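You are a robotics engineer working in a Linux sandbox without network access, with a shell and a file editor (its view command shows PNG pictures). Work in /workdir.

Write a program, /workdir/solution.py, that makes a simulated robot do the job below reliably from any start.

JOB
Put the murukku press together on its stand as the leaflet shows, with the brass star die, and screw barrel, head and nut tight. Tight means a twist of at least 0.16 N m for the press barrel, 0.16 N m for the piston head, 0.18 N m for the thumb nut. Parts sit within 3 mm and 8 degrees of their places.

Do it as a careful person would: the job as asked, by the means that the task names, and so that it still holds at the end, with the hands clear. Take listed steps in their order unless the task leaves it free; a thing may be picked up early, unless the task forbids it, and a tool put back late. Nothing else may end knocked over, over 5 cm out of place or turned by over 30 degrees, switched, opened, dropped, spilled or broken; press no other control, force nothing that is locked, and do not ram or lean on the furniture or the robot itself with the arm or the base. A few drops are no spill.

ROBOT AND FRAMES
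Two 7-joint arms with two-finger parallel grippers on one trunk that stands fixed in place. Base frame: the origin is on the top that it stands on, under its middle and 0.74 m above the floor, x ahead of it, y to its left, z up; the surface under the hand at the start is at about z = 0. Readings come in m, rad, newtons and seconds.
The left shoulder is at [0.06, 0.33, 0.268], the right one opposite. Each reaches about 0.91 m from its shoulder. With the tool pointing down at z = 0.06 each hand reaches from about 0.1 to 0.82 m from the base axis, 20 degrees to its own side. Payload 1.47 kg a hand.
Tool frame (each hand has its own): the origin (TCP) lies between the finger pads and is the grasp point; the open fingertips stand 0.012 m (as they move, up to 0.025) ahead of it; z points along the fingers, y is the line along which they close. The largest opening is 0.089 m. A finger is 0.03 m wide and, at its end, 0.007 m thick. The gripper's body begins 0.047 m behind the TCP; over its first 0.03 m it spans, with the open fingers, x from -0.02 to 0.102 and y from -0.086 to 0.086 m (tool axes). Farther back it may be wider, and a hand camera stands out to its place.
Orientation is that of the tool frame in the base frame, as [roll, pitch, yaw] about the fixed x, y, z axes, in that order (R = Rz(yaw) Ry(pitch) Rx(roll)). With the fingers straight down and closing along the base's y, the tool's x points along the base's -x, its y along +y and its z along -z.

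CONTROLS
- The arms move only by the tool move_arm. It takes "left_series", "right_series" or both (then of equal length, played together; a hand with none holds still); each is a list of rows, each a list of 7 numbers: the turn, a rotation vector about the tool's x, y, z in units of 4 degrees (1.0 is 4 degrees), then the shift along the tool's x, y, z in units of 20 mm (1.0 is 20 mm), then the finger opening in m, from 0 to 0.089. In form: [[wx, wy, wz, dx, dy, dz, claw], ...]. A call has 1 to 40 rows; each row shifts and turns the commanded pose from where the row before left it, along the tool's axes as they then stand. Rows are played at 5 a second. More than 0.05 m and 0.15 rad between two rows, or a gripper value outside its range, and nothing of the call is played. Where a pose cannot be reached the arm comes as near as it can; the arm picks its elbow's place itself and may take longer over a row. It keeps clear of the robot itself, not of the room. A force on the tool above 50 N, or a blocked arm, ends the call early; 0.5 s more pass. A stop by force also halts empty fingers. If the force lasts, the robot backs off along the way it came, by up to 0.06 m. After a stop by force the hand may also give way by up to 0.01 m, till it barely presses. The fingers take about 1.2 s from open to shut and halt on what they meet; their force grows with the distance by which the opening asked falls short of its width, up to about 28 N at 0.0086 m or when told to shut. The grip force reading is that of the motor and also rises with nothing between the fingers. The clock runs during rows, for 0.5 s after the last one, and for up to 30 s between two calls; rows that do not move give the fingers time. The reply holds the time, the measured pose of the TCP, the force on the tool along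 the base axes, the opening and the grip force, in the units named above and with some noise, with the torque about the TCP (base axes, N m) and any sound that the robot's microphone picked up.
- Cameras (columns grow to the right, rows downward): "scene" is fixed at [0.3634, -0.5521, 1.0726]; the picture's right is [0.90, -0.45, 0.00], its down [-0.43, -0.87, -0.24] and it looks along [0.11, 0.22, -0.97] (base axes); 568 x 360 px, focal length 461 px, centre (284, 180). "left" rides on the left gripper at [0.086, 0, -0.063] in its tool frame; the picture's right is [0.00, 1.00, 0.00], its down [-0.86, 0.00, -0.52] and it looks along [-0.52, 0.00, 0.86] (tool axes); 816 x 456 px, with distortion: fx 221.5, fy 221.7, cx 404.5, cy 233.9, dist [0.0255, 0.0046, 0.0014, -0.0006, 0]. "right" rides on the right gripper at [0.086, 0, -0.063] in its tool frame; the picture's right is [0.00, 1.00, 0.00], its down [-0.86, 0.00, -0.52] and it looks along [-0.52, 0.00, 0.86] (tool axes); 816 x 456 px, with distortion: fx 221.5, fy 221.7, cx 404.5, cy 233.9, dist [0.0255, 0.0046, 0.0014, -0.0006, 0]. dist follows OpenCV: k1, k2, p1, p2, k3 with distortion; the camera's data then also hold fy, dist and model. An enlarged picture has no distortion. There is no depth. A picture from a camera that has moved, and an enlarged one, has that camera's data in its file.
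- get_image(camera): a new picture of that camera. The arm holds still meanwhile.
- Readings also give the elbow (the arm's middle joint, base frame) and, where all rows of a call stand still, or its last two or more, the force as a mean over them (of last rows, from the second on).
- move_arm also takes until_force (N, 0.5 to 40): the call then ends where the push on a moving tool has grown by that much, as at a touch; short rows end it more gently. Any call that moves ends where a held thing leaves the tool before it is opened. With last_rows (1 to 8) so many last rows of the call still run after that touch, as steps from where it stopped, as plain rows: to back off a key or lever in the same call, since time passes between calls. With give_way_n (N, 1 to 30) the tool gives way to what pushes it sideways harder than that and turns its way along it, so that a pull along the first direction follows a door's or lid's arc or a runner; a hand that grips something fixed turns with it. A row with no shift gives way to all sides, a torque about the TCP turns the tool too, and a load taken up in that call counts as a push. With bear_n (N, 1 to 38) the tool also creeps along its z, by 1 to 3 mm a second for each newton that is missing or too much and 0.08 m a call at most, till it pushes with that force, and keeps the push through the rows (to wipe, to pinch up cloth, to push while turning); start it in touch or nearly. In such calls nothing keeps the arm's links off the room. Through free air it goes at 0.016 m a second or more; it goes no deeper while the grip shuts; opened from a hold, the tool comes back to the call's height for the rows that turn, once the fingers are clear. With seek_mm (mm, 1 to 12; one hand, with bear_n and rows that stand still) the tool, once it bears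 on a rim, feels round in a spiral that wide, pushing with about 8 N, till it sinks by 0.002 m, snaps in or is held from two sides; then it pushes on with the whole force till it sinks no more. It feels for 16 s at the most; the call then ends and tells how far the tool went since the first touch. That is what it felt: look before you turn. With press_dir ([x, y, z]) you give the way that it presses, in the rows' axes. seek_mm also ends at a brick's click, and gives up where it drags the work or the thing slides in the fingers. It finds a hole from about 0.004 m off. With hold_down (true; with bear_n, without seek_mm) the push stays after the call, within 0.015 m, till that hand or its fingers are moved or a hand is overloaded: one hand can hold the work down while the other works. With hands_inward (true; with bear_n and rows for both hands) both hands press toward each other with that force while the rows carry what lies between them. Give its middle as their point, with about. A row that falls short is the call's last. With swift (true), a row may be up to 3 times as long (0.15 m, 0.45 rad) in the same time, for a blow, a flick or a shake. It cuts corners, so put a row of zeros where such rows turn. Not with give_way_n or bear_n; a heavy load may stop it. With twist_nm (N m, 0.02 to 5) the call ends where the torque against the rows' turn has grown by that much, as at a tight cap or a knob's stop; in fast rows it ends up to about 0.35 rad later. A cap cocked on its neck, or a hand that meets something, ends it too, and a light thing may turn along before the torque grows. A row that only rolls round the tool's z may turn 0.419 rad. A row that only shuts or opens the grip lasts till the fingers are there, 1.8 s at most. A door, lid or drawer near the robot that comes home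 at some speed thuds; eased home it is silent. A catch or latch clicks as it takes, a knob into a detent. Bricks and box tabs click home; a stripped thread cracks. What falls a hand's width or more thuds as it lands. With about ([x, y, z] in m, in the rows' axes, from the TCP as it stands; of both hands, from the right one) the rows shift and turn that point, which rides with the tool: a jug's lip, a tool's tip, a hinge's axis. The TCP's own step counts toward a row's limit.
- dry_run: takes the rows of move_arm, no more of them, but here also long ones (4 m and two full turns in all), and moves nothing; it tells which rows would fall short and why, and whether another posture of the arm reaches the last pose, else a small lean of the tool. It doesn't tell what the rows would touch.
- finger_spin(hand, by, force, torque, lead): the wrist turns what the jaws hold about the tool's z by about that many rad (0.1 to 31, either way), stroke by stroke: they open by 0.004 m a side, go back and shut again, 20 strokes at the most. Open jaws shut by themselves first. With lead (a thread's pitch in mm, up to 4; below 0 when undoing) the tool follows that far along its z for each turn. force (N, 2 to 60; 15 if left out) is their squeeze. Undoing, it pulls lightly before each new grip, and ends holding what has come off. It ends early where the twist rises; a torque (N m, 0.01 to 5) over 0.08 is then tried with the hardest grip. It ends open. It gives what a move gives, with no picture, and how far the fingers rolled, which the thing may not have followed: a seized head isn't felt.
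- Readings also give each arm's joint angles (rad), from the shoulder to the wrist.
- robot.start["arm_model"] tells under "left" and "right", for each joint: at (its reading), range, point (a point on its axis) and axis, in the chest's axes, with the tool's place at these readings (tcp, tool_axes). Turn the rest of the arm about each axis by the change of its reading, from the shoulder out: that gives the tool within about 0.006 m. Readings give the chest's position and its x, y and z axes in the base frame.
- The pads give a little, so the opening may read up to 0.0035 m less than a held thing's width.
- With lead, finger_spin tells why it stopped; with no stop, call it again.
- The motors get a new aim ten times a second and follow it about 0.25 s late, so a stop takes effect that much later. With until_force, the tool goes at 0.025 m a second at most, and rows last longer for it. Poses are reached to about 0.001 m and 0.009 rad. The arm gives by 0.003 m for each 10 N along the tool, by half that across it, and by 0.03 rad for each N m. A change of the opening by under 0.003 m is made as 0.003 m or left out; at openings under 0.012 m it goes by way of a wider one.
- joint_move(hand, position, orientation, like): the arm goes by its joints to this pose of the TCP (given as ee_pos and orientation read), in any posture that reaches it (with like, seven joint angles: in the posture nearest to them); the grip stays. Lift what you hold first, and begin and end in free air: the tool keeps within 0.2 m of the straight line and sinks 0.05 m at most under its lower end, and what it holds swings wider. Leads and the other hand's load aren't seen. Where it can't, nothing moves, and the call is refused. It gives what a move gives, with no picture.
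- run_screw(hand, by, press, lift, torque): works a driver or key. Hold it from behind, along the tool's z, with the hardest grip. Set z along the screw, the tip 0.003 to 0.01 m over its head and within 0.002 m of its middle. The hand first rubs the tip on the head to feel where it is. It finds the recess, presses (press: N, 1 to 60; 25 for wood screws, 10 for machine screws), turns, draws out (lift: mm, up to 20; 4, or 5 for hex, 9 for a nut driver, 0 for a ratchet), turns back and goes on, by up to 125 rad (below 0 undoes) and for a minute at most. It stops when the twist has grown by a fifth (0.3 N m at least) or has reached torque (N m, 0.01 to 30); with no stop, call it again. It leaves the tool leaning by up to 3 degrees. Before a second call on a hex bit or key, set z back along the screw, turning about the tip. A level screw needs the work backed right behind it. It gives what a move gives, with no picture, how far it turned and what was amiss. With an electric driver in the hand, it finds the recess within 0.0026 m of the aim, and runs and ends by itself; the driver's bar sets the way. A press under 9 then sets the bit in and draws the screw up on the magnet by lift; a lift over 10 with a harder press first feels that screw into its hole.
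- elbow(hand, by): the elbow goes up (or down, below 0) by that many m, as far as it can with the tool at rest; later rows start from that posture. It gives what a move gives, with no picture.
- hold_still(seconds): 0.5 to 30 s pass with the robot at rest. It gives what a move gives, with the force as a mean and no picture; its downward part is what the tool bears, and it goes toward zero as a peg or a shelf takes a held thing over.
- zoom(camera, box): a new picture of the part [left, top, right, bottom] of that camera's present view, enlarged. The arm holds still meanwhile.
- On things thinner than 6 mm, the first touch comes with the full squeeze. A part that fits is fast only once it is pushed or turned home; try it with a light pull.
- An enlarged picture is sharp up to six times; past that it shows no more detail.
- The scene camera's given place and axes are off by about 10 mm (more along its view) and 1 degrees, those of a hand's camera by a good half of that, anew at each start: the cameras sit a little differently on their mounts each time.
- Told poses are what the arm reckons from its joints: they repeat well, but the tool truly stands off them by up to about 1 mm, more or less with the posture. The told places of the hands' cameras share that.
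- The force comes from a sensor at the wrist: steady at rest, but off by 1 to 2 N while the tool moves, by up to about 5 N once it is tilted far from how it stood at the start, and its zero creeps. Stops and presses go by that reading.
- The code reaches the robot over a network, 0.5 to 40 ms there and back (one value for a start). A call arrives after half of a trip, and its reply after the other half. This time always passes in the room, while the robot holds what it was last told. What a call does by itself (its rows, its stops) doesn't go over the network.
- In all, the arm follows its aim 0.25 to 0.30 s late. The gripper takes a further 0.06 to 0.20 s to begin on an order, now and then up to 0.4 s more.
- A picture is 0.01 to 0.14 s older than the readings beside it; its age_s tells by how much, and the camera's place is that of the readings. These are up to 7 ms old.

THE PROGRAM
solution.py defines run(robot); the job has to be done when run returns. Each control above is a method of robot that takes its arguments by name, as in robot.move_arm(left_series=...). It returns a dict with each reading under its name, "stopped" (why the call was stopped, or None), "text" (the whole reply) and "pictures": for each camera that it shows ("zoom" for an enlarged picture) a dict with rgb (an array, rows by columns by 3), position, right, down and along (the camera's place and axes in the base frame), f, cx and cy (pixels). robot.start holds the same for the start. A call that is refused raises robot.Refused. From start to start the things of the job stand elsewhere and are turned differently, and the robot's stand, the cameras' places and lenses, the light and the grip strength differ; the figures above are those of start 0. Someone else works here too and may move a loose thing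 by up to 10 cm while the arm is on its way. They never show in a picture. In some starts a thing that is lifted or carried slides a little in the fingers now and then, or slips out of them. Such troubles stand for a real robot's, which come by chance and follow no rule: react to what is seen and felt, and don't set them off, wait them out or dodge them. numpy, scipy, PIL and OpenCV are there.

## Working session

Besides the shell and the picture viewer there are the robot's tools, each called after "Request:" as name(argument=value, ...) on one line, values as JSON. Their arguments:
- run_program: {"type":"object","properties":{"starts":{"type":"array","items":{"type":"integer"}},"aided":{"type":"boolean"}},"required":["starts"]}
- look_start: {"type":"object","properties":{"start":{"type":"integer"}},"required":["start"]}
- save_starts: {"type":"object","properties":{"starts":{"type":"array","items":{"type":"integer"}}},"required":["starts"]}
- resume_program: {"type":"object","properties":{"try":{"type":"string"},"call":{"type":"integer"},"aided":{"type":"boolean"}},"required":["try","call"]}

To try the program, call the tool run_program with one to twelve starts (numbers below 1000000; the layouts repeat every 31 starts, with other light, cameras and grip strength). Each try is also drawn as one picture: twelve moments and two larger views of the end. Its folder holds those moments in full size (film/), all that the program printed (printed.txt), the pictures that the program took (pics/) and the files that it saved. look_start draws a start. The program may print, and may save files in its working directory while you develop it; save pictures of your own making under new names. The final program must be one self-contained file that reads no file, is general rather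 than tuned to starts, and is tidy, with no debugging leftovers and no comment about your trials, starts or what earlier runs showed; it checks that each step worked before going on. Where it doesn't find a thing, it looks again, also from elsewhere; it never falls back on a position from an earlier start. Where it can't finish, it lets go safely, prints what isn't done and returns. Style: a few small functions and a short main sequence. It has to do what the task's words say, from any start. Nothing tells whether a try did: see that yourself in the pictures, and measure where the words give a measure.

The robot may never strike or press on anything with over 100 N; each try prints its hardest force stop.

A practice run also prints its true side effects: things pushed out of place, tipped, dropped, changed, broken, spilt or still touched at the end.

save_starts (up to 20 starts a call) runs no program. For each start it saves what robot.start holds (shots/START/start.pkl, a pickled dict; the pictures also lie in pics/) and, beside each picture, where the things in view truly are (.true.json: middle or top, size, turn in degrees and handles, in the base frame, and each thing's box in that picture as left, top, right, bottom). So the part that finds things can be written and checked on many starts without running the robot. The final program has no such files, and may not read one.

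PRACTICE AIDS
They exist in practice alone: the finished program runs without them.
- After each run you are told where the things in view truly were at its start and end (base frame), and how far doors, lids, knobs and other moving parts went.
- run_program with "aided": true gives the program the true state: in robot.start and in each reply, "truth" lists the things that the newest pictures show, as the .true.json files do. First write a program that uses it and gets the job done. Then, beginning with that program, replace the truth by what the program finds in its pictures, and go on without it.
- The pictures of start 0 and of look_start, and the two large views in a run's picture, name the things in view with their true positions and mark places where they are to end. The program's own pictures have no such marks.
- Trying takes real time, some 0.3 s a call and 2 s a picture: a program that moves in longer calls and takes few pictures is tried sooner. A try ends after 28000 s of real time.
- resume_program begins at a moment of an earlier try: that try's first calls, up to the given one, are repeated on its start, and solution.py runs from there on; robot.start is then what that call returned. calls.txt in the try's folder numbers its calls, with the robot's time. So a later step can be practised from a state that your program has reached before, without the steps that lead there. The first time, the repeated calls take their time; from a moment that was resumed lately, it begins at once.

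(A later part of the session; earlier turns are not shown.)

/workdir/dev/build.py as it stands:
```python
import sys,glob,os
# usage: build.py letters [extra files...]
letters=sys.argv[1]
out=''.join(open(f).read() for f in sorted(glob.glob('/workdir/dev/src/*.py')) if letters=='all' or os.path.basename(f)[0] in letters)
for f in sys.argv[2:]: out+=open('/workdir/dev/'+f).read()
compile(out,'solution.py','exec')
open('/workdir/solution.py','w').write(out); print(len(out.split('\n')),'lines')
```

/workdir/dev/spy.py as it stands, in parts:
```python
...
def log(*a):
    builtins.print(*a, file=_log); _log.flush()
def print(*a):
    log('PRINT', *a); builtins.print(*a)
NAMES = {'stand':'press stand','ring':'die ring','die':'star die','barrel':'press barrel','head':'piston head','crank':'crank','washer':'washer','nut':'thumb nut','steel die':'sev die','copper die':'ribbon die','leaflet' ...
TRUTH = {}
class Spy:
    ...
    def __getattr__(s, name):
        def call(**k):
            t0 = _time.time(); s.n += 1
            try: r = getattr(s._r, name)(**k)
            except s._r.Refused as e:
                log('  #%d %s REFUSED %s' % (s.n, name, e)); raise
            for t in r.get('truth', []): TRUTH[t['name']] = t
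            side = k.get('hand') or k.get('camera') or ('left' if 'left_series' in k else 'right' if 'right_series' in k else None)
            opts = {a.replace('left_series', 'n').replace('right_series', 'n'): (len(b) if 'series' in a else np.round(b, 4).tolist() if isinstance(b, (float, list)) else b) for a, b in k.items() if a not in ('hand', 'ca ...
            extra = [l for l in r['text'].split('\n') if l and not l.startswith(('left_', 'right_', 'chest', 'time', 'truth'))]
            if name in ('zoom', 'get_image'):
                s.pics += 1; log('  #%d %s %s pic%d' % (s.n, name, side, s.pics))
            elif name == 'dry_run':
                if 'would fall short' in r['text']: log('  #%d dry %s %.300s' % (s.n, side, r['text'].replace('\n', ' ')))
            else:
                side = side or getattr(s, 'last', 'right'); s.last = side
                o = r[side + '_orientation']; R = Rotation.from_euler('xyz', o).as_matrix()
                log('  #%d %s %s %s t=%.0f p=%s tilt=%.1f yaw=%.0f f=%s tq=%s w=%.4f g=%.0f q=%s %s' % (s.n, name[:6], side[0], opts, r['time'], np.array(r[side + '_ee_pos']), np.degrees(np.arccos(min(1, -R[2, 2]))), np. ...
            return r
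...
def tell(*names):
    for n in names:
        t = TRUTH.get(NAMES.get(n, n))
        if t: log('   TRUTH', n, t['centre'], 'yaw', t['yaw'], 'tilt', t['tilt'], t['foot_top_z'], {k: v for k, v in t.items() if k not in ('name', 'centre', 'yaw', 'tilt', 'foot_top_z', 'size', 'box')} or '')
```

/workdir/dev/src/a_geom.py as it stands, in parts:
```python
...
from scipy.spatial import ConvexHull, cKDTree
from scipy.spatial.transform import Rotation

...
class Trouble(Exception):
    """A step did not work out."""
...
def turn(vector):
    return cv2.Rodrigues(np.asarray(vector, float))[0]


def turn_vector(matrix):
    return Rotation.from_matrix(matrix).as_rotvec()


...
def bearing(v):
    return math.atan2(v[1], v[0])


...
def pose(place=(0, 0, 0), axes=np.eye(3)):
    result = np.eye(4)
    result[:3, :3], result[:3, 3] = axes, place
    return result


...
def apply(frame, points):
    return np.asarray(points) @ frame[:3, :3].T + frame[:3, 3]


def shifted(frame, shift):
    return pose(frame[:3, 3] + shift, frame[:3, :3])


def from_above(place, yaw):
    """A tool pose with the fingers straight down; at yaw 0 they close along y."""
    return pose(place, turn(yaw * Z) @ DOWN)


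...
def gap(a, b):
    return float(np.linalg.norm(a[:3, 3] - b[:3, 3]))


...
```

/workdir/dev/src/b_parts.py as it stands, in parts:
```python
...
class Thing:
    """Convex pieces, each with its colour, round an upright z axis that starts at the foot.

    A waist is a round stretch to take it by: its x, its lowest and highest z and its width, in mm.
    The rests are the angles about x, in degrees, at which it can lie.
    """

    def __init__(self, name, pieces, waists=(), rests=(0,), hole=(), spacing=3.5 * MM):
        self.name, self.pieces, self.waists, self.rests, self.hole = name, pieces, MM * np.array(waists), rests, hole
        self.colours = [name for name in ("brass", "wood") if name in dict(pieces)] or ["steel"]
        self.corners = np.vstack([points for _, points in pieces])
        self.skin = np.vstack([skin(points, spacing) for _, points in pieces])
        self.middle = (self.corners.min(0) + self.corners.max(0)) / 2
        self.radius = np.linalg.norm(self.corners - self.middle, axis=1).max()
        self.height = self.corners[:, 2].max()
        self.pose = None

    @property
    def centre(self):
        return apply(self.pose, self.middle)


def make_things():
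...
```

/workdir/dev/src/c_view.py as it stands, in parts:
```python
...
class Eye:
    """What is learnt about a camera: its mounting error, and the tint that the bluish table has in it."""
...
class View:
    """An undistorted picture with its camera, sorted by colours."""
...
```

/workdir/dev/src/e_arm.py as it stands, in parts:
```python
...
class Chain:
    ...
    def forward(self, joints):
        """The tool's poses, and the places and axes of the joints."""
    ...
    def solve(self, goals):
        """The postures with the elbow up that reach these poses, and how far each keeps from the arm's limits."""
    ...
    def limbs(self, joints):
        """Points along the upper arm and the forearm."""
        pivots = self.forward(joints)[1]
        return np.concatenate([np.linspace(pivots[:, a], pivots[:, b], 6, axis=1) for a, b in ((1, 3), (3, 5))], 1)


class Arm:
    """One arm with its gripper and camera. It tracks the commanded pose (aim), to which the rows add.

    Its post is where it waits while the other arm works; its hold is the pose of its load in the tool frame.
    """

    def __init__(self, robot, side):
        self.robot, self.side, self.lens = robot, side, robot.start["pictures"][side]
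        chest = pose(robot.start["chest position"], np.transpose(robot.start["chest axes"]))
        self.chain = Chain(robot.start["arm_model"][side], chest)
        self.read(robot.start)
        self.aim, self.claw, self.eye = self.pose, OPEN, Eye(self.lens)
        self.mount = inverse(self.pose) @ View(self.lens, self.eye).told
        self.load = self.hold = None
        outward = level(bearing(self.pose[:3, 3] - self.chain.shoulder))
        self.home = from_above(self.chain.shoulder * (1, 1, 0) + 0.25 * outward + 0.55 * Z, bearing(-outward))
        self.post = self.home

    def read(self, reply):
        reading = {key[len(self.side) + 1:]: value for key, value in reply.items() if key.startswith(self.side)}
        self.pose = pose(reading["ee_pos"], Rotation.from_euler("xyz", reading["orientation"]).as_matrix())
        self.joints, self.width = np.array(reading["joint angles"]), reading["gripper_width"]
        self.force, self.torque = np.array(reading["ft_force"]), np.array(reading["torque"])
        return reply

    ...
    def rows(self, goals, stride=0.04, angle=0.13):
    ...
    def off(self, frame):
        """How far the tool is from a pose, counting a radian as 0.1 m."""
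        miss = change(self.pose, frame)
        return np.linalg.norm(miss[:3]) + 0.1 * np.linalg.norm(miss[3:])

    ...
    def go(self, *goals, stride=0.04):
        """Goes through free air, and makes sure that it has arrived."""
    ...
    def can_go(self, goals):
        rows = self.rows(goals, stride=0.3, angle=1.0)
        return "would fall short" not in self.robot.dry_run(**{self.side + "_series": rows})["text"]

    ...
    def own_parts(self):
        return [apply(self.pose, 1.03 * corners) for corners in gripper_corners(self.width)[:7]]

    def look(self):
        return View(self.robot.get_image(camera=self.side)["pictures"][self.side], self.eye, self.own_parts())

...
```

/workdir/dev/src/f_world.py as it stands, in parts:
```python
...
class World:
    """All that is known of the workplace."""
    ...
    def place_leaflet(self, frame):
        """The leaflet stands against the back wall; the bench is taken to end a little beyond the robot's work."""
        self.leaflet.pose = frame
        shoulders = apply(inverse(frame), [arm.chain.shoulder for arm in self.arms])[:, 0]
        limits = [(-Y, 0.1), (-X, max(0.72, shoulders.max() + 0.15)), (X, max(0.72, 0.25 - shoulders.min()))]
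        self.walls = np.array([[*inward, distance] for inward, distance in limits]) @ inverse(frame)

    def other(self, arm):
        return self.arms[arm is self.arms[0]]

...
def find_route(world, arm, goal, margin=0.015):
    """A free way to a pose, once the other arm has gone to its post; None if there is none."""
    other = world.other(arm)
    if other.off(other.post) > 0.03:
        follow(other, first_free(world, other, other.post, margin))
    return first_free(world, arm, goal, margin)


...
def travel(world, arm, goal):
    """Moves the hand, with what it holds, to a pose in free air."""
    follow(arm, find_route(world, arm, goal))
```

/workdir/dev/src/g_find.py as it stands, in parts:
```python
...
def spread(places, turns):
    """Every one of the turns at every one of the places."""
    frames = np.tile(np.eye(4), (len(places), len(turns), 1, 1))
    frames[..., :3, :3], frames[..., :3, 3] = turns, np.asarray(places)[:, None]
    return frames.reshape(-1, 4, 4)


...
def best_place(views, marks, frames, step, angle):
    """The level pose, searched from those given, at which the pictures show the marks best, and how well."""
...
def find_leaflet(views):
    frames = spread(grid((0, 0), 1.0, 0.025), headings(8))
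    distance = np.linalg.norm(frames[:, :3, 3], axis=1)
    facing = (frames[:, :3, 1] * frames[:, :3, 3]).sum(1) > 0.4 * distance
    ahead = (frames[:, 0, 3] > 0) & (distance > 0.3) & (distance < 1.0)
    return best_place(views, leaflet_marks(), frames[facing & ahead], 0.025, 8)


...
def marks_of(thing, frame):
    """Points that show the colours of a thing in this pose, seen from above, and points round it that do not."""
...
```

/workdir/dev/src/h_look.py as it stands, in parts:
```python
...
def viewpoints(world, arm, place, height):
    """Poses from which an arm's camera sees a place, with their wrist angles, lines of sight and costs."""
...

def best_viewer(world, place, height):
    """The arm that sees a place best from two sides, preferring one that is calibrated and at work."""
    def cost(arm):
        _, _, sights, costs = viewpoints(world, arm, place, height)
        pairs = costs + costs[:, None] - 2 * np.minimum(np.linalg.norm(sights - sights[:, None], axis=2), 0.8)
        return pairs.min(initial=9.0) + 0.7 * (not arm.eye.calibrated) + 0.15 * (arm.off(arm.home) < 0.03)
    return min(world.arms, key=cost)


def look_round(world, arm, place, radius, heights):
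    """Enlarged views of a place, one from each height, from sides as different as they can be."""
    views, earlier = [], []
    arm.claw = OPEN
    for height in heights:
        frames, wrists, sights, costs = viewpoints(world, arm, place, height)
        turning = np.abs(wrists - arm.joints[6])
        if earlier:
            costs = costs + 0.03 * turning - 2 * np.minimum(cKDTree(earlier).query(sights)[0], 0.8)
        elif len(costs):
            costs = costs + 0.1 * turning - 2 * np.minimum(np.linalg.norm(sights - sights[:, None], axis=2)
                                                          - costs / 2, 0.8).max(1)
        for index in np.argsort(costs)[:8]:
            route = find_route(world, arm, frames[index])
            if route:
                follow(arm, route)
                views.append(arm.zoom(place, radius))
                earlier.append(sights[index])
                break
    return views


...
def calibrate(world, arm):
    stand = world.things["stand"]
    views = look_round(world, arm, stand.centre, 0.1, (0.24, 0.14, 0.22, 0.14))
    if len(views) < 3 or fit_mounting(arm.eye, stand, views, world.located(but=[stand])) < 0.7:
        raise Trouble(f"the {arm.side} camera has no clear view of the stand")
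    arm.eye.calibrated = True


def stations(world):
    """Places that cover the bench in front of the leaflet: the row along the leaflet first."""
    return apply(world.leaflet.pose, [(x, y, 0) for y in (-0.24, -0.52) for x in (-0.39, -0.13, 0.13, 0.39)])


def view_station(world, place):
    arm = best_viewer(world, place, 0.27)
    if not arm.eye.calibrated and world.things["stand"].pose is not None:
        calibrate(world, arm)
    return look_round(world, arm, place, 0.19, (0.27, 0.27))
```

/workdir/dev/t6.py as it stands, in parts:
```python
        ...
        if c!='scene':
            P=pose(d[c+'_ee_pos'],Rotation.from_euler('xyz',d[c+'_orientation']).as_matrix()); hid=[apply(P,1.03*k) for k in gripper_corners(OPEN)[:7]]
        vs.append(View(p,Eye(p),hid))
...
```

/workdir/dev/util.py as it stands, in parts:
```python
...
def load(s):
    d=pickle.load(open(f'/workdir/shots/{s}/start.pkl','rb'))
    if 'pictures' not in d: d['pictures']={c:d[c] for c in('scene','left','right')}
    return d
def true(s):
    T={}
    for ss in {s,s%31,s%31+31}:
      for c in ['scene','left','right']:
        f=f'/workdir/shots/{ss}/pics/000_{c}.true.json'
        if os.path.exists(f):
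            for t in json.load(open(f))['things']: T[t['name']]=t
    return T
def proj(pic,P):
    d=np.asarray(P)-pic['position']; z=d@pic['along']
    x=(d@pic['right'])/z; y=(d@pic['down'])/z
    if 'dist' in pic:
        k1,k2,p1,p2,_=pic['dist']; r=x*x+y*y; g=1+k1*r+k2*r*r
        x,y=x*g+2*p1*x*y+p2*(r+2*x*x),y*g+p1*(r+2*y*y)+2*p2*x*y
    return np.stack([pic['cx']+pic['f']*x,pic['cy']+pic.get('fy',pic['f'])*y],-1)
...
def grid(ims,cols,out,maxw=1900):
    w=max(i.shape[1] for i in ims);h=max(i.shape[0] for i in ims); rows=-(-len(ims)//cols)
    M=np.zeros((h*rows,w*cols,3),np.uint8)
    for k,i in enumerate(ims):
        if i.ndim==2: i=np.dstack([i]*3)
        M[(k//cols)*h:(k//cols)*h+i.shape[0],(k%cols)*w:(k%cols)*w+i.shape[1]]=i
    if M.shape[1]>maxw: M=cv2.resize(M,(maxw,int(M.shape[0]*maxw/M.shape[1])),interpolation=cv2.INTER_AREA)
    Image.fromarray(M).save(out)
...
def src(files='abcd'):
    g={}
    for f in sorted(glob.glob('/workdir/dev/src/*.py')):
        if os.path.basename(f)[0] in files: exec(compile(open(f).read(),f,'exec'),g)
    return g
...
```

```bash
cd /workdir; python - <<'E'
s=open('/workdir/dev/src/h_look.py').read()
a=s.index('def best_viewer'); b=s.index('def look_round')
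s=s[:a]+'''def best_viewer(world, place, height):
    """The arm that sees a place best from two sides, preferring one that is at work and near the bench's middle."""
    def cost(arm):
        _, _, sights, costs = viewpoints(world, arm, place, height)
        pairs = costs + costs[:, None] - 2 * np.minimum(np.linalg.norm(sights - sights[:, None], axis=2), 0.8)
        aside = np.linalg.norm((apply(world.leaflet.pose, -0.28 * Y) - arm.chain.shoulder)[:2]) > 0.62
        return pairs.min(initial=9.0) + 0.9 * aside + 0.15 * (arm.off(arm.home) < 0.03)
    return min(world.arms, key=cost)


'''+s[b:]
s=s[:s.index('def view_station')]+'''def view_station(world, place):
    return look_round(world, best_viewer(world, place, 0.27), place, 0.19, (0.27, 0.27))


def get_bearings(world, robot):
    """Finds the leaflet, and with it the bench and the walls; returns the wide views taken."""
    scene = robot.start["pictures"]["scene"]
    views = [View(scene, Eye(scene))] + [View(arm.lens, arm.eye, arm.own_parts()) for arm in world.arms]
    for swivel in (0.8, 1.6, None):
        frame, score = find_leaflet(views)
        if score > 0.5:
            world.place_leaflet(frame)
            return views
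        for arm in world.arms if swivel else ():
            arm.go(shifted(arm.aim, 0.03 * Z))
            arm.go(arm.aim @ pose(axes=turn(-math.copysign(swivel, arm.joints[6]) * Z)))
            views = views[-4:] + [arm.look()]
    raise Trouble("the leaflet is not in sight")


def survey(world):
    """Maps the bench: the stand, the boards, the bare table and whatever parts are in sight."""
    stand, middle, views = world.things["stand"], apply(world.leaflet.pose, -0.3 * Y), []
    for row in np.split(stations(world), 2):
        views += [view for place in row for view in view_station(world, place)]
        frames = spread(grid(middle, 0.5, 0.02), [np.eye(3)])
        frame, score = best_place(views, marks_of(stand, np.eye(4)), frames, 0.02, 0)
        if score > 0.55:
            break
    else:
        raise Trouble("the stand is not in sight")
    stand.pose = frame
    for arm in sorted(world.arms, key=lambda arm: arm.off(arm.home) < 0.03):
        if any(view.eye is arm.eye for view in views):
            calibrate(world, arm)
    return views
'''
open('/workdir/dev/src/h_look.py','w').write(s)
E
cat > dev/mock.py <<'E'
"""Kinematic stand-in for the robot: no physics, no pictures."""
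from util import *
class Mock:
    class Refused(Exception): pass
    def __init__(s, g, start):
        s.g=g; s.start=load(start); s.t=0; s.calls=0; s.pics=0; s.dry=0; s.dryfail=0
        R=g['Rotation']; chest=g['pose'](s.start['chest position'],np.transpose(s.start['chest axes']))
        s.ch={k:g['Chain'](s.start['arm_model'][k],chest) for k in('left','right')}
        s.P={k:g['pose'](s.start[k+'_ee_pos'],R.from_euler('xyz',s.start[k+'_orientation']).as_matrix()) for k in s.ch}
        s.q={k:np.array(s.start[k+'_joint angles']) for k in s.ch}; s.w={k:0.089 for k in s.ch}
        s.mount={k:g['inverse'](s.P[k])@g['pose'](p['position'],np.c_[p['right'],p['down'],p['along']]) for k,p in s.start['pictures'].items() if k in s.ch}
        s.held={}; s.track=[]
    def ik(s,side,q,G):
        g=s.g; ch=s.ch[side]; q=q.copy()
        for _ in range(30):
            F,pv,ax=ch.forward(q[None]); F,pv,ax=F[0],pv[0],ax[0]
            m=np.r_[G[:3,3]-F[:3,3],0.2*g['turn_vector'](G[:3,:3]@F[:3,:3].T)]
            if np.linalg.norm(m)<2e-4: return q,True
            J=np.c_[np.cross(ax,F[:3,3]-pv),0.2*ax]; W=J*np.array([1,1,.2,1,.5,1,1])[:,None]
            st=W@np.linalg.solve(J.T@W+2e-4*np.eye(6),m)
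            N=np.eye(7)-W@np.linalg.solve(J.T@W+2e-4*np.eye(6),J.T)
            q=np.clip(q+st/max(1,abs(st).max()/.4)+N@(np.array([0,0,-.15,0,0,0,0])*q),ch.limits[:,0]+.02,ch.limits[:,1]-.02)
        return q,np.linalg.norm(m)<2e-3
    def body(s,side,q,P):
        return np.vstack([s.ch[side].limbs(q[None])[0],np.linspace(P[:3,3],s.g['apply'](P,[0,0,-.3]),6)])
    def sim(s,side,rows,long=False):
        g=s.g; P=s.P[side].copy(); q=s.q[side]; why=None; o='left' if side=='right' else 'right'; B=s.body(o,s.q[o],s.P[o]); path=[]
        if not 1<=len(rows)<=40: raise s.Refused('rows %d'%len(rows))
        for i,r in enumerate(rows):
            w=np.radians(4)*np.array(r[:3]); d=0.02*np.array(r[3:6])
            if not long and (np.linalg.norm(d)>.05 or (np.linalg.norm(w)>.15 and (np.linalg.norm(w[:2])>1e-3 or abs(w[2])>.419))): raise s.Refused('long row')
            n=int(max(1,np.ceil(np.linalg.norm(d)/.05),np.ceil(np.linalg.norm(w)/.3)))
            for k in range(1,n+1):
                Q=P@g['pose'](d*k/n,g['turn'](w*k/n)); q,ok=s.ik(side,q,Q)
                if not ok: why=why or 'limits row %d q=%s'%(i,q.round(1))
                A=s.body(side,q,Q)
                if np.linalg.norm(A[:,None]-B,axis=2).min()<0.105: why=why or 'other arm'
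                path.append((Q,q))
            P=Q
        return P,q,why,path
    def reply(s,**k):
        r=dict(stopped=None,text='',time=s.t,pictures={})
        for a in s.ch:
            r.update({a+'_ee_pos':s.P[a][:3,3].copy(),a+'_orientation':s.g['Rotation'].from_matrix(s.P[a][:3,:3]).as_euler('xyz'),a+'_joint angles':s.q[a],a+'_gripper_width':s.w[a],a+'_gripper_force':0,a+'_ft_force':np.zeros(3),a+'_torque':np.zeros(3)})
        r.update(k); s.calls+=1; return r
    def move_arm(s,**k):
        side='left' if 'left_series' in k else 'right'; rows=k[side+'_series']
        P,q,why,path=s.sim(side,rows)
        if why: print('   MOCK falls short',side,why,P[:3,3])
        s.track+=[(side,)+p for p in path]
        s.P[side],s.q[side]=P,q; s.w[side]=max(rows[-1][6],s.held.get(side,0)); s.t+=.2*len(rows)+.5
        return s.reply()
    def dry_run(s,**k):
        side='left' if 'left_series' in k else 'right'; why=s.sim(side,k[side+'_series'],True)[2]; s.dry+=1; s.dryfail+=bool(why)
        return s.reply(text='would fall short '+why if why else 'ok')
    def hold_still(s,seconds): s.t+=seconds; return s.reply()
    def pic(s,camera):
        p=dict(s.start['pictures'][camera]); s.pics+=1; p['rgb']=p['rgb'][:8,:8]; p.pop('dist',0)
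        if camera in s.ch:
            C=s.P[camera]@s.mount[camera]; p.update(position=C[:3,3],right=C[:3,0],down=C[:3,1],along=C[:3,2])
        return p
    def get_image(s,camera): return s.reply(pictures={camera:s.pic(camera)})
    def zoom(s,camera,box): return s.reply(pictures={'zoom':s.pic(camera)})
E
cat > dev/t7.py <<'E'
from mock import *
import time
g=src('abcdefgh'); globals().update({k:v for k,v in g.items() if not k.startswith('__')})
for s in map(int,sys.argv[1:]) if len(sys.argv)>1 else range(31):
    t0=time.time(); T=true(s); robot=Mock(g,s); world=World(robot); get_bearings(world,robot)
    g['best_place']=lambda *a:(pose(T['press stand']['centre'][:2]+[0]),1.0)
    out=[]
    def fm(eye,stand,views,others): out.append('cal%d'%len(views)); return 1.0
    g['fit_mounting']=fm
    try: views=survey(world)
    except Trouble as e: print(s,e); g['best_place']=best_place; continue
    g['best_place']=best_place
    print(s,''.join('L' if v.eye is world.arms[0].eye else 'R' for v in views),out,'t=%.0f calls %d dry %d/%d cpu %.0f'%(robot.t,robot.calls,robot.dryfail,robot.dry,time.time()-t0))
E
timeout 550 python dev/t7.py 0 1 2 3 5 6 8 11 13 19 20 24 26
```

```text
0 RRRRRRRR ['cal4'] t=64 calls 38 dry 0/13 cpu 6
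1 LLLLLLLL ['cal4'] t=61 calls 38 dry 0/13 cpu 7
2 no free way for the right arm
3 LLLLLLRR ['cal4', 'cal4'] t=93 calls 54 dry 0/19 cpu 8
5 LLLLLLRR ['cal4', 'cal4'] t=96 calls 55 dry 0/19 cpu 11
6 RRRRRRRR ['cal4'] t=63 calls 38 dry 0/13 cpu 9
8 RRRRRRRR ['cal4'] t=67 calls 39 dry 0/13 cpu 7
11 LLLLLLLL ['cal4'] t=59 calls 38 dry 0/13 cpu 5
13 LLLLLLRR ['cal4', 'cal4'] t=96 calls 54 dry 0/19 cpu 11
19 RRRRRRRR ['cal4'] t=66 calls 39 dry 0/13 cpu 7
20 LLLLLLLL ['cal4'] t=60 calls 38 dry 0/13 cpu 8
24 LLLLLLLL ['cal4'] t=60 calls 38 dry 0/13 cpu 10
26 RRRRRRRR ['cal4'] t=68 calls 39 dry 0/13 cpu 8
```

```bash
cd /workdir; python - <<'E'
s=open('/workdir/dev/src/h_look.py').read()
s=s.replace('''            world.place_leaflet(frame)
            return views
''','''            world.place_leaflet(frame)
            for arm in world.arms:
                arm.go(pose(arm.home[:3, 3], arm.aim[:3, :3]))
            return
''').replace('''the bench and the walls; returns the wide views taken."""''','''the bench and the walls, and draws both hands up and back."""''')
s=s.replace('arm.off(arm.home) < 0.03','arm.waiting')
open('/workdir/dev/src/h_look.py','w').write(s)
s=open('/workdir/dev/src/f_world.py').read()
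s=s.replace('if other.off(other.post) > 0.03:','if not other.waiting:')
open('/workdir/dev/src/f_world.py','w').write(s)
s=open('/workdir/dev/src/e_arm.py').read()
s=s.replace('''    def read(self, reply):''','''    @property
    def waiting(self):
        return gap(self.pose, self.post) < 0.02

    def read(self, reply):''')
open('/workdir/dev/src/e_arm.py','w').write(s)
s=open('/workdir/dev/spy.py').read()
s=s.replace("'die':'star die'","'star die':'star die'")
s+='''
SHOTS = []; TAG = ['']
def _wrap(name):
    plain = getattr(Arm, name)
    def call(self, *a):
        view = plain(self, *a)
        SHOTS.append(dict(n=self.robot.n, kind='zoom' if name == 'zoom' else self.side, side=self.side, tag=TAG[0], pose=self.pose, width=self.width, args=a, error=self.eye.error,
                          load=self.load and self.load.name, hold=self.hold, truth={k: dict(v) for k, v in TRUTH.items()}))
        _pickle.dump(SHOTS, open('shots.pkl', 'wb'))
        return view
    setattr(Arm, name, call)
_wrap('zoom'); _wrap('look')
def tagged(*names):
    for name in names:
        def wrapper(*a, _f=globals()[name], _n=name, **k):
            old = TAG[0]; TAG[0] = ' '.join([_n] + [x.name for x in a if isinstance(x, Thing)]); log('>', TAG[0], *[x.side for x in a if isinstance(x, Arm)])
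            try: return _f(*a, **k)
            except Trouble as e: log('< TROUBLE in', TAG[0], ':', e); raise
            finally: TAG[0] = old
        globals()[name] = wrapper
'''
open('/workdir/dev/spy.py','w').write(s)
E
cat > dev/x3.py <<'E'

tagged('survey', 'calibrate')
def run(robot):
    robot = Spy(robot); world = World(robot)
    get_bearings(world, robot); views = survey(world)
    robot.get_image(camera='scene'); tell('stand'); log(world.things['stand'].centre)
    for name, thing in world.things.items():
        t = TRUTH.get(NAMES[name])
        if name == 'stand' or not t: continue
        c = np.array(t['centre']); arm = best_viewer(world, c, 0.14)
        if not arm.eye.calibrated: calibrate(world, arm)
        if name in ('copper die', 'steel die'): continue
        TAG[0] = 'inspect ' + name
        look_round(world, arm, c, thing.radius + 0.025, (0.14, 0.14))
    print('done')
E
python dev/build.py abcdefgh spy.py x3.py; timeout 500 python dev/t7.py 2 4 7 9 10 12
```

```text
1045 lines
2 LLLLLLRR ['cal4', 'cal4'] t=101 calls 56 dry 0/18 cpu 8
4 LLLLLLRR ['cal4', 'cal4'] t=95 calls 55 dry 0/18 cpu 7
7 RRRRRRRR ['cal4'] t=65 calls 39 dry 0/12 cpu 7
9 LLLLLLRR ['cal4', 'cal4'] t=96 calls 55 dry 0/18 cpu 10
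10 LLLLLLRR ['cal4', 'cal4'] t=95 calls 55 dry 0/18 cpu 8
12 LLLLLLRR ['cal4', 'cal4'] t=95 calls 56 dry 0/18 cpu 12
```

Request:
run_program(starts=[0,1,13], aided=true)

```text
start 0: the program ran to its end; ended at 144 s after 86 calls; force stops 0; side effects: none; picture: runs/023_start0/film.png
truly, at the start (base frame, m): press stand middle [0.472, -0.208, 0.011], turned -84.0 degrees; die ring middle [0.36, -0.04, 0.02], turned -50.0 degrees; star die middle [0.232, -0.073, 0.022], turned -30.0 degrees; crank middle [0.739, -0.366, 0.035], turned -178.0 degrees; washer middle [0.69, -0.493, 0.023], turned -45.0 degrees; press barrel middle [0.219, 0.06, 0.037], turned 29.0 degrees; piston head middle [0.618, -0.278, 0.03], turned 85.0 degrees; thumb nut middle [0.844, -0.463, 0.007], turned -20.0 degrees; murukku press leaflet middle [0.624, -0.035, 0.133], turned -42.0 degrees; ribbon die middle [0.302, -0.113, 0.022], turned -30.0 degrees; die board middle [0.257, -0.03, 0.011], turned -30.0 degrees; crank board middle [0.686, -0.411, 0.011], turned -45.0 degrees; sev die middle [0.162, -0.034, 0.022], turned -30.0 degrees
truly, at the end (base frame, m): press stand middle [0.472, -0.208, 0.011], turned -84.0 degrees; die ring middle [0.36, -0.04, 0.02], turned -50.0 degrees; star die middle [0.232, -0.073, 0.022], turned -30.0 degrees; crank middle [0.739, -0.366, 0.035], turned -178.0 degrees; washer middle [0.69, -0.493, 0.023], turned -45.0 degrees; press barrel middle [0.219, 0.06, 0.037], turned 29.0 degrees; piston head middle [0.618, -0.278, 0.03], turned 85.0 degrees; thumb nut middle [0.844, -0.463, 0.007], turned -20.0 degrees; crank board middle [0.686, -0.411, 0.011], turned -45.0 degrees
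done

start 1: the program ran to its end; ended at 146 s after 212 calls; force stops 0; side effects: none; picture: runs/023_start1/film.png
truly, at the start (base frame, m): press stand middle [0.342, 0.236, 0.011], turned 3.0 degrees; die ring middle [0.612, 0.237, 0.02], turned -133.0 degrees; star die middle [0.583, 0.345, 0.022], turned -133.0 degrees; crank middle [0.177, 0.003, 0.035], turned -127.0 degrees; washer middle [0.127, -0.087, 0.023], turned -137.0 degrees; press barrel middle [0.721, 0.255, 0.034], turned -73.0 degrees; piston head middle [0.208, -0.097, 0.04], turned 42.0 degrees; thumb nut middle [0.119, -0.163, 0.013], turned -55.0 degrees; murukku press leaflet middle [0.569, -0.046, 0.133], turned -135.0 degrees; ribbon die middle [0.528, 0.286, 0.022], turned -133.0 degrees; crank board middle [0.209, -0.086, 0.011], turned -137.0 degrees; sev die middle [0.637, 0.404, 0.022], turned -133.0 degrees; die board middle [0.619, 0.311, 0.011], turned -133.0 degrees
truly, at the end (base frame, m): press stand middle [0.342, 0.236, 0.011], turned 3.0 degrees; die ring middle [0.612, 0.237, 0.02], turned -133.0 degrees; star die middle [0.583, 0.345, 0.022], turned -133.0 degrees; crank middle [0.177, 0.003, 0.035], turned -127.0 degrees; washer middle [0.127, -0.087, 0.023], turned -137.0 degrees; press barrel middle [0.721, 0.255, 0.034], turned -73.0 degrees; piston head middle [0.208, -0.097, 0.04], turned 42.0 degrees; thumb nut middle [0.119, -0.163, 0.013], turned -55.0 degrees; crank board middle [0.209, -0.086, 0.011], turned -137.0 degrees; murukku press leaflet middle [0.569, -0.046, 0.133], turned -135.0 degrees
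done

start 13: the program ran to its end; ended at 168 s after 103 calls; force stops 0; side effects: none; picture: runs/023_start13/film.png
truly, at the start (base frame, m): press stand middle [0.202, -0.045, 0.011], turned -75.0 degrees; die ring middle [0.283, 0.224, 0.02], turned -179.0 degrees; star die middle [0.215, 0.22, 0.022], turned -90.0 degrees; crank middle [0.183, -0.237, 0.035], turned 93.0 degrees; press barrel middle [0.39, 0.211, 0.033], turned -77.0 degrees; piston head middle [0.354, -0.128, 0.028], turned -150.0 degrees; thumb nut middle [0.28, -0.423, 0.019], turned -114.0 degrees; murukku press leaflet middle [0.496, -0.018, 0.133], turned -91.0 degrees; crank board middle [0.265, -0.33, 0.011], turned -90.0 degrees; ribbon die middle [0.215, 0.14, 0.022], turned -90.0 degrees
truly, at the end (base frame, m): press stand middle [0.202, -0.045, 0.011], turned -75.0 degrees; die ring middle [0.283, 0.224, 0.02], turned -179.0 degrees; star die middle [0.215, 0.22, 0.022], turned -90.0 degrees; crank middle [0.183, -0.237, 0.035], turned 93.0 degrees; washer middle [0.21, -0.39, 0.023], turned -90.0 degrees; press barrel middle [0.39, 0.211, 0.033], turned -77.0 degrees; piston head middle [0.354, -0.128, 0.028], turned -150.0 degrees; thumb nut middle [0.28, -0.423, 0.019], turned -114.0 degrees; crank board middle [0.265, -0.33, 0.011], turned -90.0 degrees
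done
```

```bash
cd /workdir; grep -c dry runs/023_start*/log.txt; grep dry runs/023_start1/log.txt | cut -c1-260 | awk 'NR%12==1' | head -12; grep -v dry runs/023_start1/log.txt | sed 's/ f=.*q=/ q=/' | cut -c1-200 | head -70
```

```text
runs/023_start0/log.txt:0
runs/023_start1/log.txt:131
runs/023_start13/log.txt:0
  #21 dry left left hand would fall short: row 5, 6 (row 5: the arm would meet the other arm; short by 0.019 m and 0.087 rad; no clear posture reaches the last pose from here; it does with the tool turned by [-0.244, 0.07, 0.0] rad about the base axes)
  #36 dry left left hand would fall short: row 2, 3, 4, 5, 6, 7, 8, 9, 10, 11, 12 (row 2: the arm would meet the other arm; short by 0.004 m and 0.122 rad; another posture of the arm reaches the last pose)
  #97 dry left left hand would fall short: row 5 (row 5: the arm would meet the other arm; short by 0.122 m and 0.0 rad; no clear posture reaches the last pose from here; it does with the tool turned by [-0.227, -0.122, 0.0] rad about the base axes)
  #112 dry left left hand would fall short: row 1, 2, 3, 4, 5, 6, 7, 8, 9, 10, 11 (row 1: the arm would meet the other arm; short by 0.112 m and 0.0 rad; another posture of the arm reaches the last pose)
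  #124 dry left left hand would fall short: row 1, 2, 3, 4, 5, 6, 7, 8, 9, 10, 11, 12 (row 1: the arm would meet the other arm; short by 0.112 m and 0.0 rad; another posture of the arm reaches the last pose)
  #136 dry left left hand would fall short: row 1, 2, 3, 4, 5, 6, 7, 8, 9, 10 (row 1: the arm would meet the other arm; short by 0.112 m and 0.0 rad; another posture of the arm reaches the last pose)
  #148 dry left left hand would fall short: row 1, 2, 3, 4, 5, 6, 7, 8, 9, 10, 11, 12 (row 1: the arm would meet the other arm; short by 0.112 m and 0.0 rad; another posture of the arm reaches the last pose)
  #160 dry left left hand would fall short: row 1, 2, 3, 4, 5, 6, 7, 8, 9, 10, 11, 12, 13 (row 1: the arm would meet the other arm; short by 0.112 m and 0.0 rad; another posture of the arm reaches the last pose)
  #172 dry left left hand would fall short: row 1, 2, 3, 4, 5, 6, 7, 8, 9 (row 1: the arm would meet the other arm; short by 0.112 m and 0.0 rad; another posture of the arm reaches the last pose)
  #184 dry left left hand would fall short: row 1, 2, 3, 4, 5, 6, 7, 8, 9, 10, 11, 12, 13, 14 (row 1: the arm would meet the other arm; short by 0.112 m and 0.0 rad; another posture of the arm reaches the last pose)
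  #196 dry left left hand would fall short: row 1, 2, 3, 4, 5, 6, 7, 8, 9 (row 1: the arm would meet the other arm; short by 0.112 m and 0.0 rad; another posture of the arm reaches the last pose)
  #1 move_a l {'n': 6} t=3 p=[0.2973 0.4076 0.5494] tilt=0.2 yaw=-0 q=[-0.9 -0.5  0.3  1.5  0.2  2.1  2.6] 
  #2 move_a r {'n': 10} t=6 p=[ 0.2525 -0.1718  0.5499] tilt=0.1 yaw=0 q=[ 0.4 -0.5  0.1  1.5  0.1  2.1 -2.6] 
> survey
  #4 move_a l {'n': 14} t=10 p=[0.5951 0.4303 0.2695] tilt=0.2 yaw=-15 q=[-0.7  0.3  0.6  1.6 -0.2  1.3  2.8] 
  #5 zoom left pic1
  #7 move_a l {'n': 32} t=17 p=[0.6916 0.4044 0.2698] tilt=0.1 yaw=165 q=[-0.6  0.8  1.   1.  -0.6  1.6 -0.1] 
  #8 zoom left pic2
  #10 move_a l {'n': 10} t=20 p=[0.5936 0.1704 0.2701] tilt=0.1 yaw=150 q=[-0.6  0.6  1.2  1.5 -0.5  1.4  0.1] 
  #11 zoom left pic3
  #13 move_a l {'n': 26} t=26 p=[0.5074 0.221  0.2695] tilt=0.1 yaw=-45 q=[-0.6 -0.1  0.8  2.   0.1  1.2  2.5] 
  #14 zoom left pic4
  #16 move_a l {'n': 10} t=30 p=[0.298  0.1335 0.2691] tilt=0.2 yaw=-75 q=[-0.1 -0.8  0.6  2.4  0.4  1.4  2.1] 
  #17 zoom left pic5
  #19 move_a l {'n': 30} t=36 p=[0.3242 0.0365 0.2695] tilt=0.1 yaw=105 q=[ 0.5 -0.3  0.3  2.2  0.1  1.2 -0.6] 
  #20 zoom left pic6
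  #34 move_a l {'n': 17} t=42 p=[ 0.0919 -0.1603  0.2696] tilt=0.1 yaw=15 q=[ 0.9  0.1  0.6  1.9 -0.   1.2 -1.3] 
  #35 zoom left pic7
  #40 move_a l {'n': 40} t=51 p=[ 0.1666 -0.0502  0.2692] tilt=0.2 yaw=-105 q=[ 0.5 -0.4  0.7  2.2  0.2  1.2  2.4] 
  #41 zoom left pic8
> calibrate left
  #43 move_a l {'n': 12} t=55 p=[0.317  0.2839 0.2391] tilt=0.1 yaw=-60 q=[ 0.1 -0.8  0.1  2.6  0.1  1.3  2.2] 
  #44 zoom left pic9
  #46 move_a l {'n': 23} t=60 p=[0.3426 0.2404 0.1386] tilt=0.1 yaw=150 q=[ 0.7 -0.5 -0.4  2.8 -0.3  0.9  0. ] 
  #47 zoom left pic10
  #49 move_a l {'n': 17} t=64 p=[0.2715 0.1698 0.2184] tilt=0.2 yaw=45 q=[ 1.3 -0.9 -0.5  2.7 -0.4  1.3 -1.3] 
  #50 move_a l {'n': 1} t=65 p=[0.2727 0.169  0.2202] tilt=0.2 yaw=45 q=[ 1.3 -0.8 -0.5  2.7 -0.4  1.3 -1.3] 
  #51 zoom left pic11
  #53 move_a l {'n': 30} t=72 p=[0.4137 0.3103 0.1399] tilt=0.2 yaw=-135 q=[ 0.5 -0.3 -0.4  2.6 -0.1  0.8  1. ] 
  #54 zoom left pic12
  #55 get_image scene pic13
   TRUTH stand [0.342, 0.236, 0.011] yaw 3.0 tilt 0 [0.0, 0.022] 
[0.3423 0.2365 0.011 ]
  #57 move_a l {'n': 12} t=76 p=[0.7214 0.2545 0.1385] tilt=0.1 yaw=-135 q=[ 0.3  0.8 -0.2  1.2  0.2  1.2  0.8] 
  #58 move_a l {'n': 1} t=77 p=[0.7214 0.2543 0.141 ] tilt=0.1 yaw=-135 q=[ 0.3  0.8 -0.2  1.2  0.2  1.2  0.8] 
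  #59 zoom left pic14
  #61 move_a l {'n': 23} t=82 p=[0.7207 0.2548 0.1405] tilt=0.0 yaw=90 q=[ 0.   0.8  0.2  1.2 -0.1  1.2 -1.4] 
  #62 zoom left pic15
  #64 move_a l {'n': 6} t=84 p=[0.6116 0.2365 0.1407] tilt=0.3 yaw=90 q=[-0.   0.4  0.2  1.8 -0.1  1.  -1.3] 
  #65 zoom left pic16
  #67 move_a l {'n': 26} t=90 p=[0.6118 0.2363 0.141 ] tilt=0.0 yaw=-120 q=[ 0.3  0.4 -0.2  1.8  0.1  1.   1.2] 
  #68 zoom left pic17
  #70 move_a l {'n': 14} t=94 p=[ 0.2444 -0.0634  0.1412] tilt=0.2 yaw=-135 q=[ 0.8 -0.   0.3  2.3  0.   0.8  1.9] 
  #71 move_a l {'n': 1} t=95 p=[ 0.2436 -0.0615  0.1397] tilt=0.3 yaw=-135 q=[0.8 0.  0.3 2.3 0.  0.8 1.9] 
  #72 zoom left pic18
  #74 move_a l {'n': 32} t=103 p=[ 0.1595 -0.11    0.1398] tilt=0.5 yaw=15 q=[ 0.9  0.1  0.5  2.2 -0.   0.9 -1.5] 
  #75 zoom left pic19
  #77 move_a l {'n': 18} t=107 p=[0.5839 0.3455 0.1401] tilt=0.2 yaw=90 q=[ 0.2  0.3 -0.3  2.   0.1  0.9 -1.7] 
  #78 zoom left pic20
  #80 move_a l {'n': 26} t=113 p=[0.5835 0.3446 0.1406] tilt=0.3 yaw=-120 q=[ 0.6  0.3 -0.6  1.9  0.2  0.9  0.8] 
  #81 zoom left pic21
  #83 move_a l {'n': 16} t=118 p=[0.177  0.003  0.1403] tilt=0.4 yaw=165 q=[ 1.3 -0.3 -0.   2.6 -0.   0.8  1. ] 
  #84 zoom left pic22
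  #86 move_a l {'n': 23} t=123 p=[0.1775 0.0031 0.1403] tilt=0.5 yaw=30 q=[ 1.6 -0.3 -0.3  2.6 -0.1  0.8 -1.3] 
  #87 zoom left pic23
  #109 move_a l {'n': 8} t=128 p=[ 0.1188 -0.163   0.1402] tilt=0.5 yaw=15 q=[ 1.7  0.2 -0.3  2.1  0.1  0.9 -1.5] 
  #110 zoom left pic24
  #208 move_a l {'n': 5} t=140 p=[ 0.1269 -0.0863  0.1398] tilt=0.4 yaw=0 q=[ 1.7 -0.  -0.3  2.3 -0.   0.8 -1.7] 
  #209 zoom left pic25
  #211 move_a l {'n': 26} t=146 p=[ 0.1268 -0.0866  0.1401] tilt=0.2 yaw=150 q=[ 1.5 -0.  -0.1  2.4 -0.   0.8  0.9] 
  #212 zoom left pic26
PRINT done
```

```bash
cd /workdir; cat > dev/x4.py <<'E'

def run(robot):
    import re
    raw = robot; robot = Spy(robot); world = World(robot)
    get_bearings(world, robot); L, R = world.arms; rng = np.random.default_rng(0); out = []
    for arm, other, at in ((L, R, (0.3, 0.2, 0.2)), (R, L, (0.3, -0.2, 0.2))):
        travel(world, arm, from_above(at, bearing(at - arm.chain.shoulder) + math.pi))
        sg = 1 if arm is L else -1
        for k in range(110):
            goal = from_above((rng.uniform(-0.02, 0.4), sg * rng.uniform(-0.4, 0.1), rng.uniform(0.0, 0.35)), 0)
            yaw = rng.uniform(-2.3, 2.3); start = arm.aim
            mid = start @ pose(axes=turn(yaw * Z)); goal = pose(goal[:3, 3], mid[:3, :3])
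            stops = [mid] + [pose(p, mid[:3, :3]) for p in np.linspace(mid[:3, 3], goal[:3, 3], 39)[1:]]
            rows = arm.rows(stops, 0.3, 3.0)
            text = raw.dry_run(**{arm.side + '_series': rows})['text']
            m = re.search(r'\(row (\d+): ([^;]*)', text)
            out.append(dict(side=arm.side, stops=stops, row=m and int(m[1]), why=m and m[2], oq=other.joints, op=other.pose, q=arm.joints))
        arm.go(arm.home)
    _pickle.dump(out, open('dry.pkl', 'wb'))
E
python dev/build.py abcdefgh spy.py x4.py
```

```text
1049 lines
```

Request:
run_program(starts=[1])

```text
start 1: the program ran to its end; ended at 35 s after 229 calls; force stops 0; side effects: none; picture: runs/024_start1/film.png
truly, at the start (base frame, m): press stand middle [0.342, 0.236, 0.011], turned 3.0 degrees; die ring middle [0.612, 0.237, 0.02], turned -133.0 degrees; star die middle [0.583, 0.345, 0.022], turned -133.0 degrees; crank middle [0.177, 0.003, 0.035], turned -127.0 degrees; washer middle [0.127, -0.087, 0.023], turned -137.0 degrees; press barrel middle [0.721, 0.255, 0.034], turned -73.0 degrees; piston head middle [0.208, -0.097, 0.04], turned 42.0 degrees; thumb nut middle [0.119, -0.163, 0.013], turned -55.0 degrees; murukku press leaflet middle [0.569, -0.046, 0.133], turned -135.0 degrees; ribbon die middle [0.528, 0.286, 0.022], turned -133.0 degrees; crank board middle [0.209, -0.086, 0.011], turned -137.0 degrees; sev die middle [0.637, 0.404, 0.022], turned -133.0 degrees; die board middle [0.619, 0.311, 0.011], turned -133.0 degrees
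truly, at the end (base frame, m): press stand middle [0.342, 0.236, 0.011], turned 3.0 degrees; die ring middle [0.612, 0.237, 0.02], turned -133.0 degrees; star die middle [0.583, 0.345, 0.022], turned -133.0 degrees; crank middle [0.177, 0.003, 0.035], turned -127.0 degrees; washer middle [0.127, -0.087, 0.023], turned -137.0 degrees; press barrel middle [0.721, 0.255, 0.034], turned -73.0 degrees; piston head middle [0.208, -0.097, 0.04], turned 42.0 degrees; thumb nut middle [0.119, -0.163, 0.013], turned -55.0 degrees
```

```bash
cd /workdir; cat > dev/t8.py <<'E'
from mock import *
from collections import Counter
g=src('abcdefgh'); globals().update({k:v for k,v in g.items() if not k.startswith('__')})
D=pickle.load(open('runs/024_start1/dry.pkl','rb')); m=Mock(g,1)
print(Counter((d['side'],d['why']) for d in D))
for why in set(d['why'] for d in D):
  rows=[]
  for d in D:
    if d['why']!=why: continue
    side=d['side']; o='left' if side=='right' else 'right'
    P=d['stops'][(d['row'] or 39)-1]; q,room=m.ch[side].solve(P[None])
    def dense(side,q,P):
        pv=m.ch[side].forward(q[None])[1][0]
        return dict(col=np.linspace(pv[0]*(1,1,0),pv[0],12),up=np.linspace(pv[1],pv[3],12),fore=np.linspace(pv[3],pv[5],12),wrist=np.linspace(apply(P,-.3*Z),apply(P,-.1*Z),12),hand=np.linspace(apply(P,-.1*Z),P[:3,3],6),cam=apply(P,[[.09,0,-.07]]))
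    A=dense(side,q[0],P); B=dense(o,d['oq'],d['op'])
    ds={(a,b):np.linalg.norm(A[a][:,None]-B[b],axis=2).min() for a in A for b in B}; k=min(ds,key=ds.get)
    rows.append((round(ds[k],3),k[0],k[1],P[:3,3].round(2)))
  rows.sort(key=lambda r:r[0]); print(why,len(rows))
  if why and 'other' in why:
    for key in set((r[1],r[2]) for r in rows): print('  ',key,[float(r[0]) for r in rows if (r[1],r[2])==key])
  elif why: print([r[3].tolist() for r in rows[:14]])
  else: print([(float(r[0]),r[1],r[2]) for r in rows[:16]])
E
python dev/t8.py
```

```text
Counter({('right', None): 73, ('left', None): 68, ('left', 'the arm would meet the other arm'): 24, ('right', 'the arm would meet the other arm'): 18, ('left', "the arm would meet the robot's body"): 10, ('right', 'the arm is stretched'): 10, ('right', "the arm would meet the robot's body"): 9, ('left', 'the arm is stretched'): 8})
None 141
[(0.052, 'wrist', 'hand'), (0.056, 'fore', 'hand'), (0.059, 'fore', 'cam'), (0.062, 'wrist', 'hand'), (0.082, 'wrist', 'hand'), (0.085, 'wrist', 'hand'), (0.091, 'wrist', 'hand'), (0.093, 'fore', 'hand'), (0.099, 'wrist', 'hand'), (0.103, 'wrist', 'hand'), (0.111, 'wrist', 'hand'), (0.121, 'wrist', 'fore'), (0.125, 'wrist', 'hand'), (0.127, 'wrist', 'hand'), (0.128, 'wrist', 'cam'), (0.134, 'wrist', 'hand')]
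the arm is stretched 18
[[0.36, -0.28, 0.28], [0.37, -0.27, 0.29], [0.33, -0.31, 0.25], [0.34, -0.31, 0.24], [0.33, 0.31, 0.24], [0.27, 0.29, 0.34], [0.32, 0.29, 0.29], [0.3, 0.36, 0.13], [0.32, 0.34, 0.14], [0.37, 0.28, 0.26], [0.24, 0.38, 0.04], [0.39, -0.32, 0.16], [0.38, 0.31, 0.14], [0.29, -0.36, 0.15]]
the arm would meet the robot's body 19
[[0.08, 0.15, 0.16], [0.07, 0.14, 0.22], [0.17, -0.26, 0.08], [0.2, -0.37, 0.06], [0.17, -0.23, 0.05], [0.15, 0.2, 0.25], [0.14, 0.15, 0.18], [0.02, 0.12, 0.08], [0.03, -0.01, 0.24], [0.05, 0.01, 0.21], [0.08, 0.02, 0.17], [0.03, 0.05, 0.32], [0.07, 0.03, 0.1], [0.03, 0.03, 0.14]]
the arm would meet the other arm 42
   ('wrist', 'col') [0.171]
   ('hand', 'col') [0.094, 0.132, 0.139, 0.14, 0.146, 0.179]
   ('cam', 'up') [0.065, 0.1, 0.122, 0.144, 0.147, 0.184, 0.188]
   ('wrist', 'cam') [0.033, 0.106, 0.136, 0.164]
   ('wrist', 'fore') [0.087]
   ('cam', 'col') [0.086, 0.088, 0.098, 0.105, 0.126, 0.132, 0.137, 0.138, 0.149, 0.182]
   ('hand', 'up') [0.133, 0.176]
   ('fore', 'hand') [0.054]
   ('wrist', 'hand') [0.042, 0.053, 0.068, 0.07, 0.082, 0.091, 0.092, 0.093, 0.094, 0.106]
```

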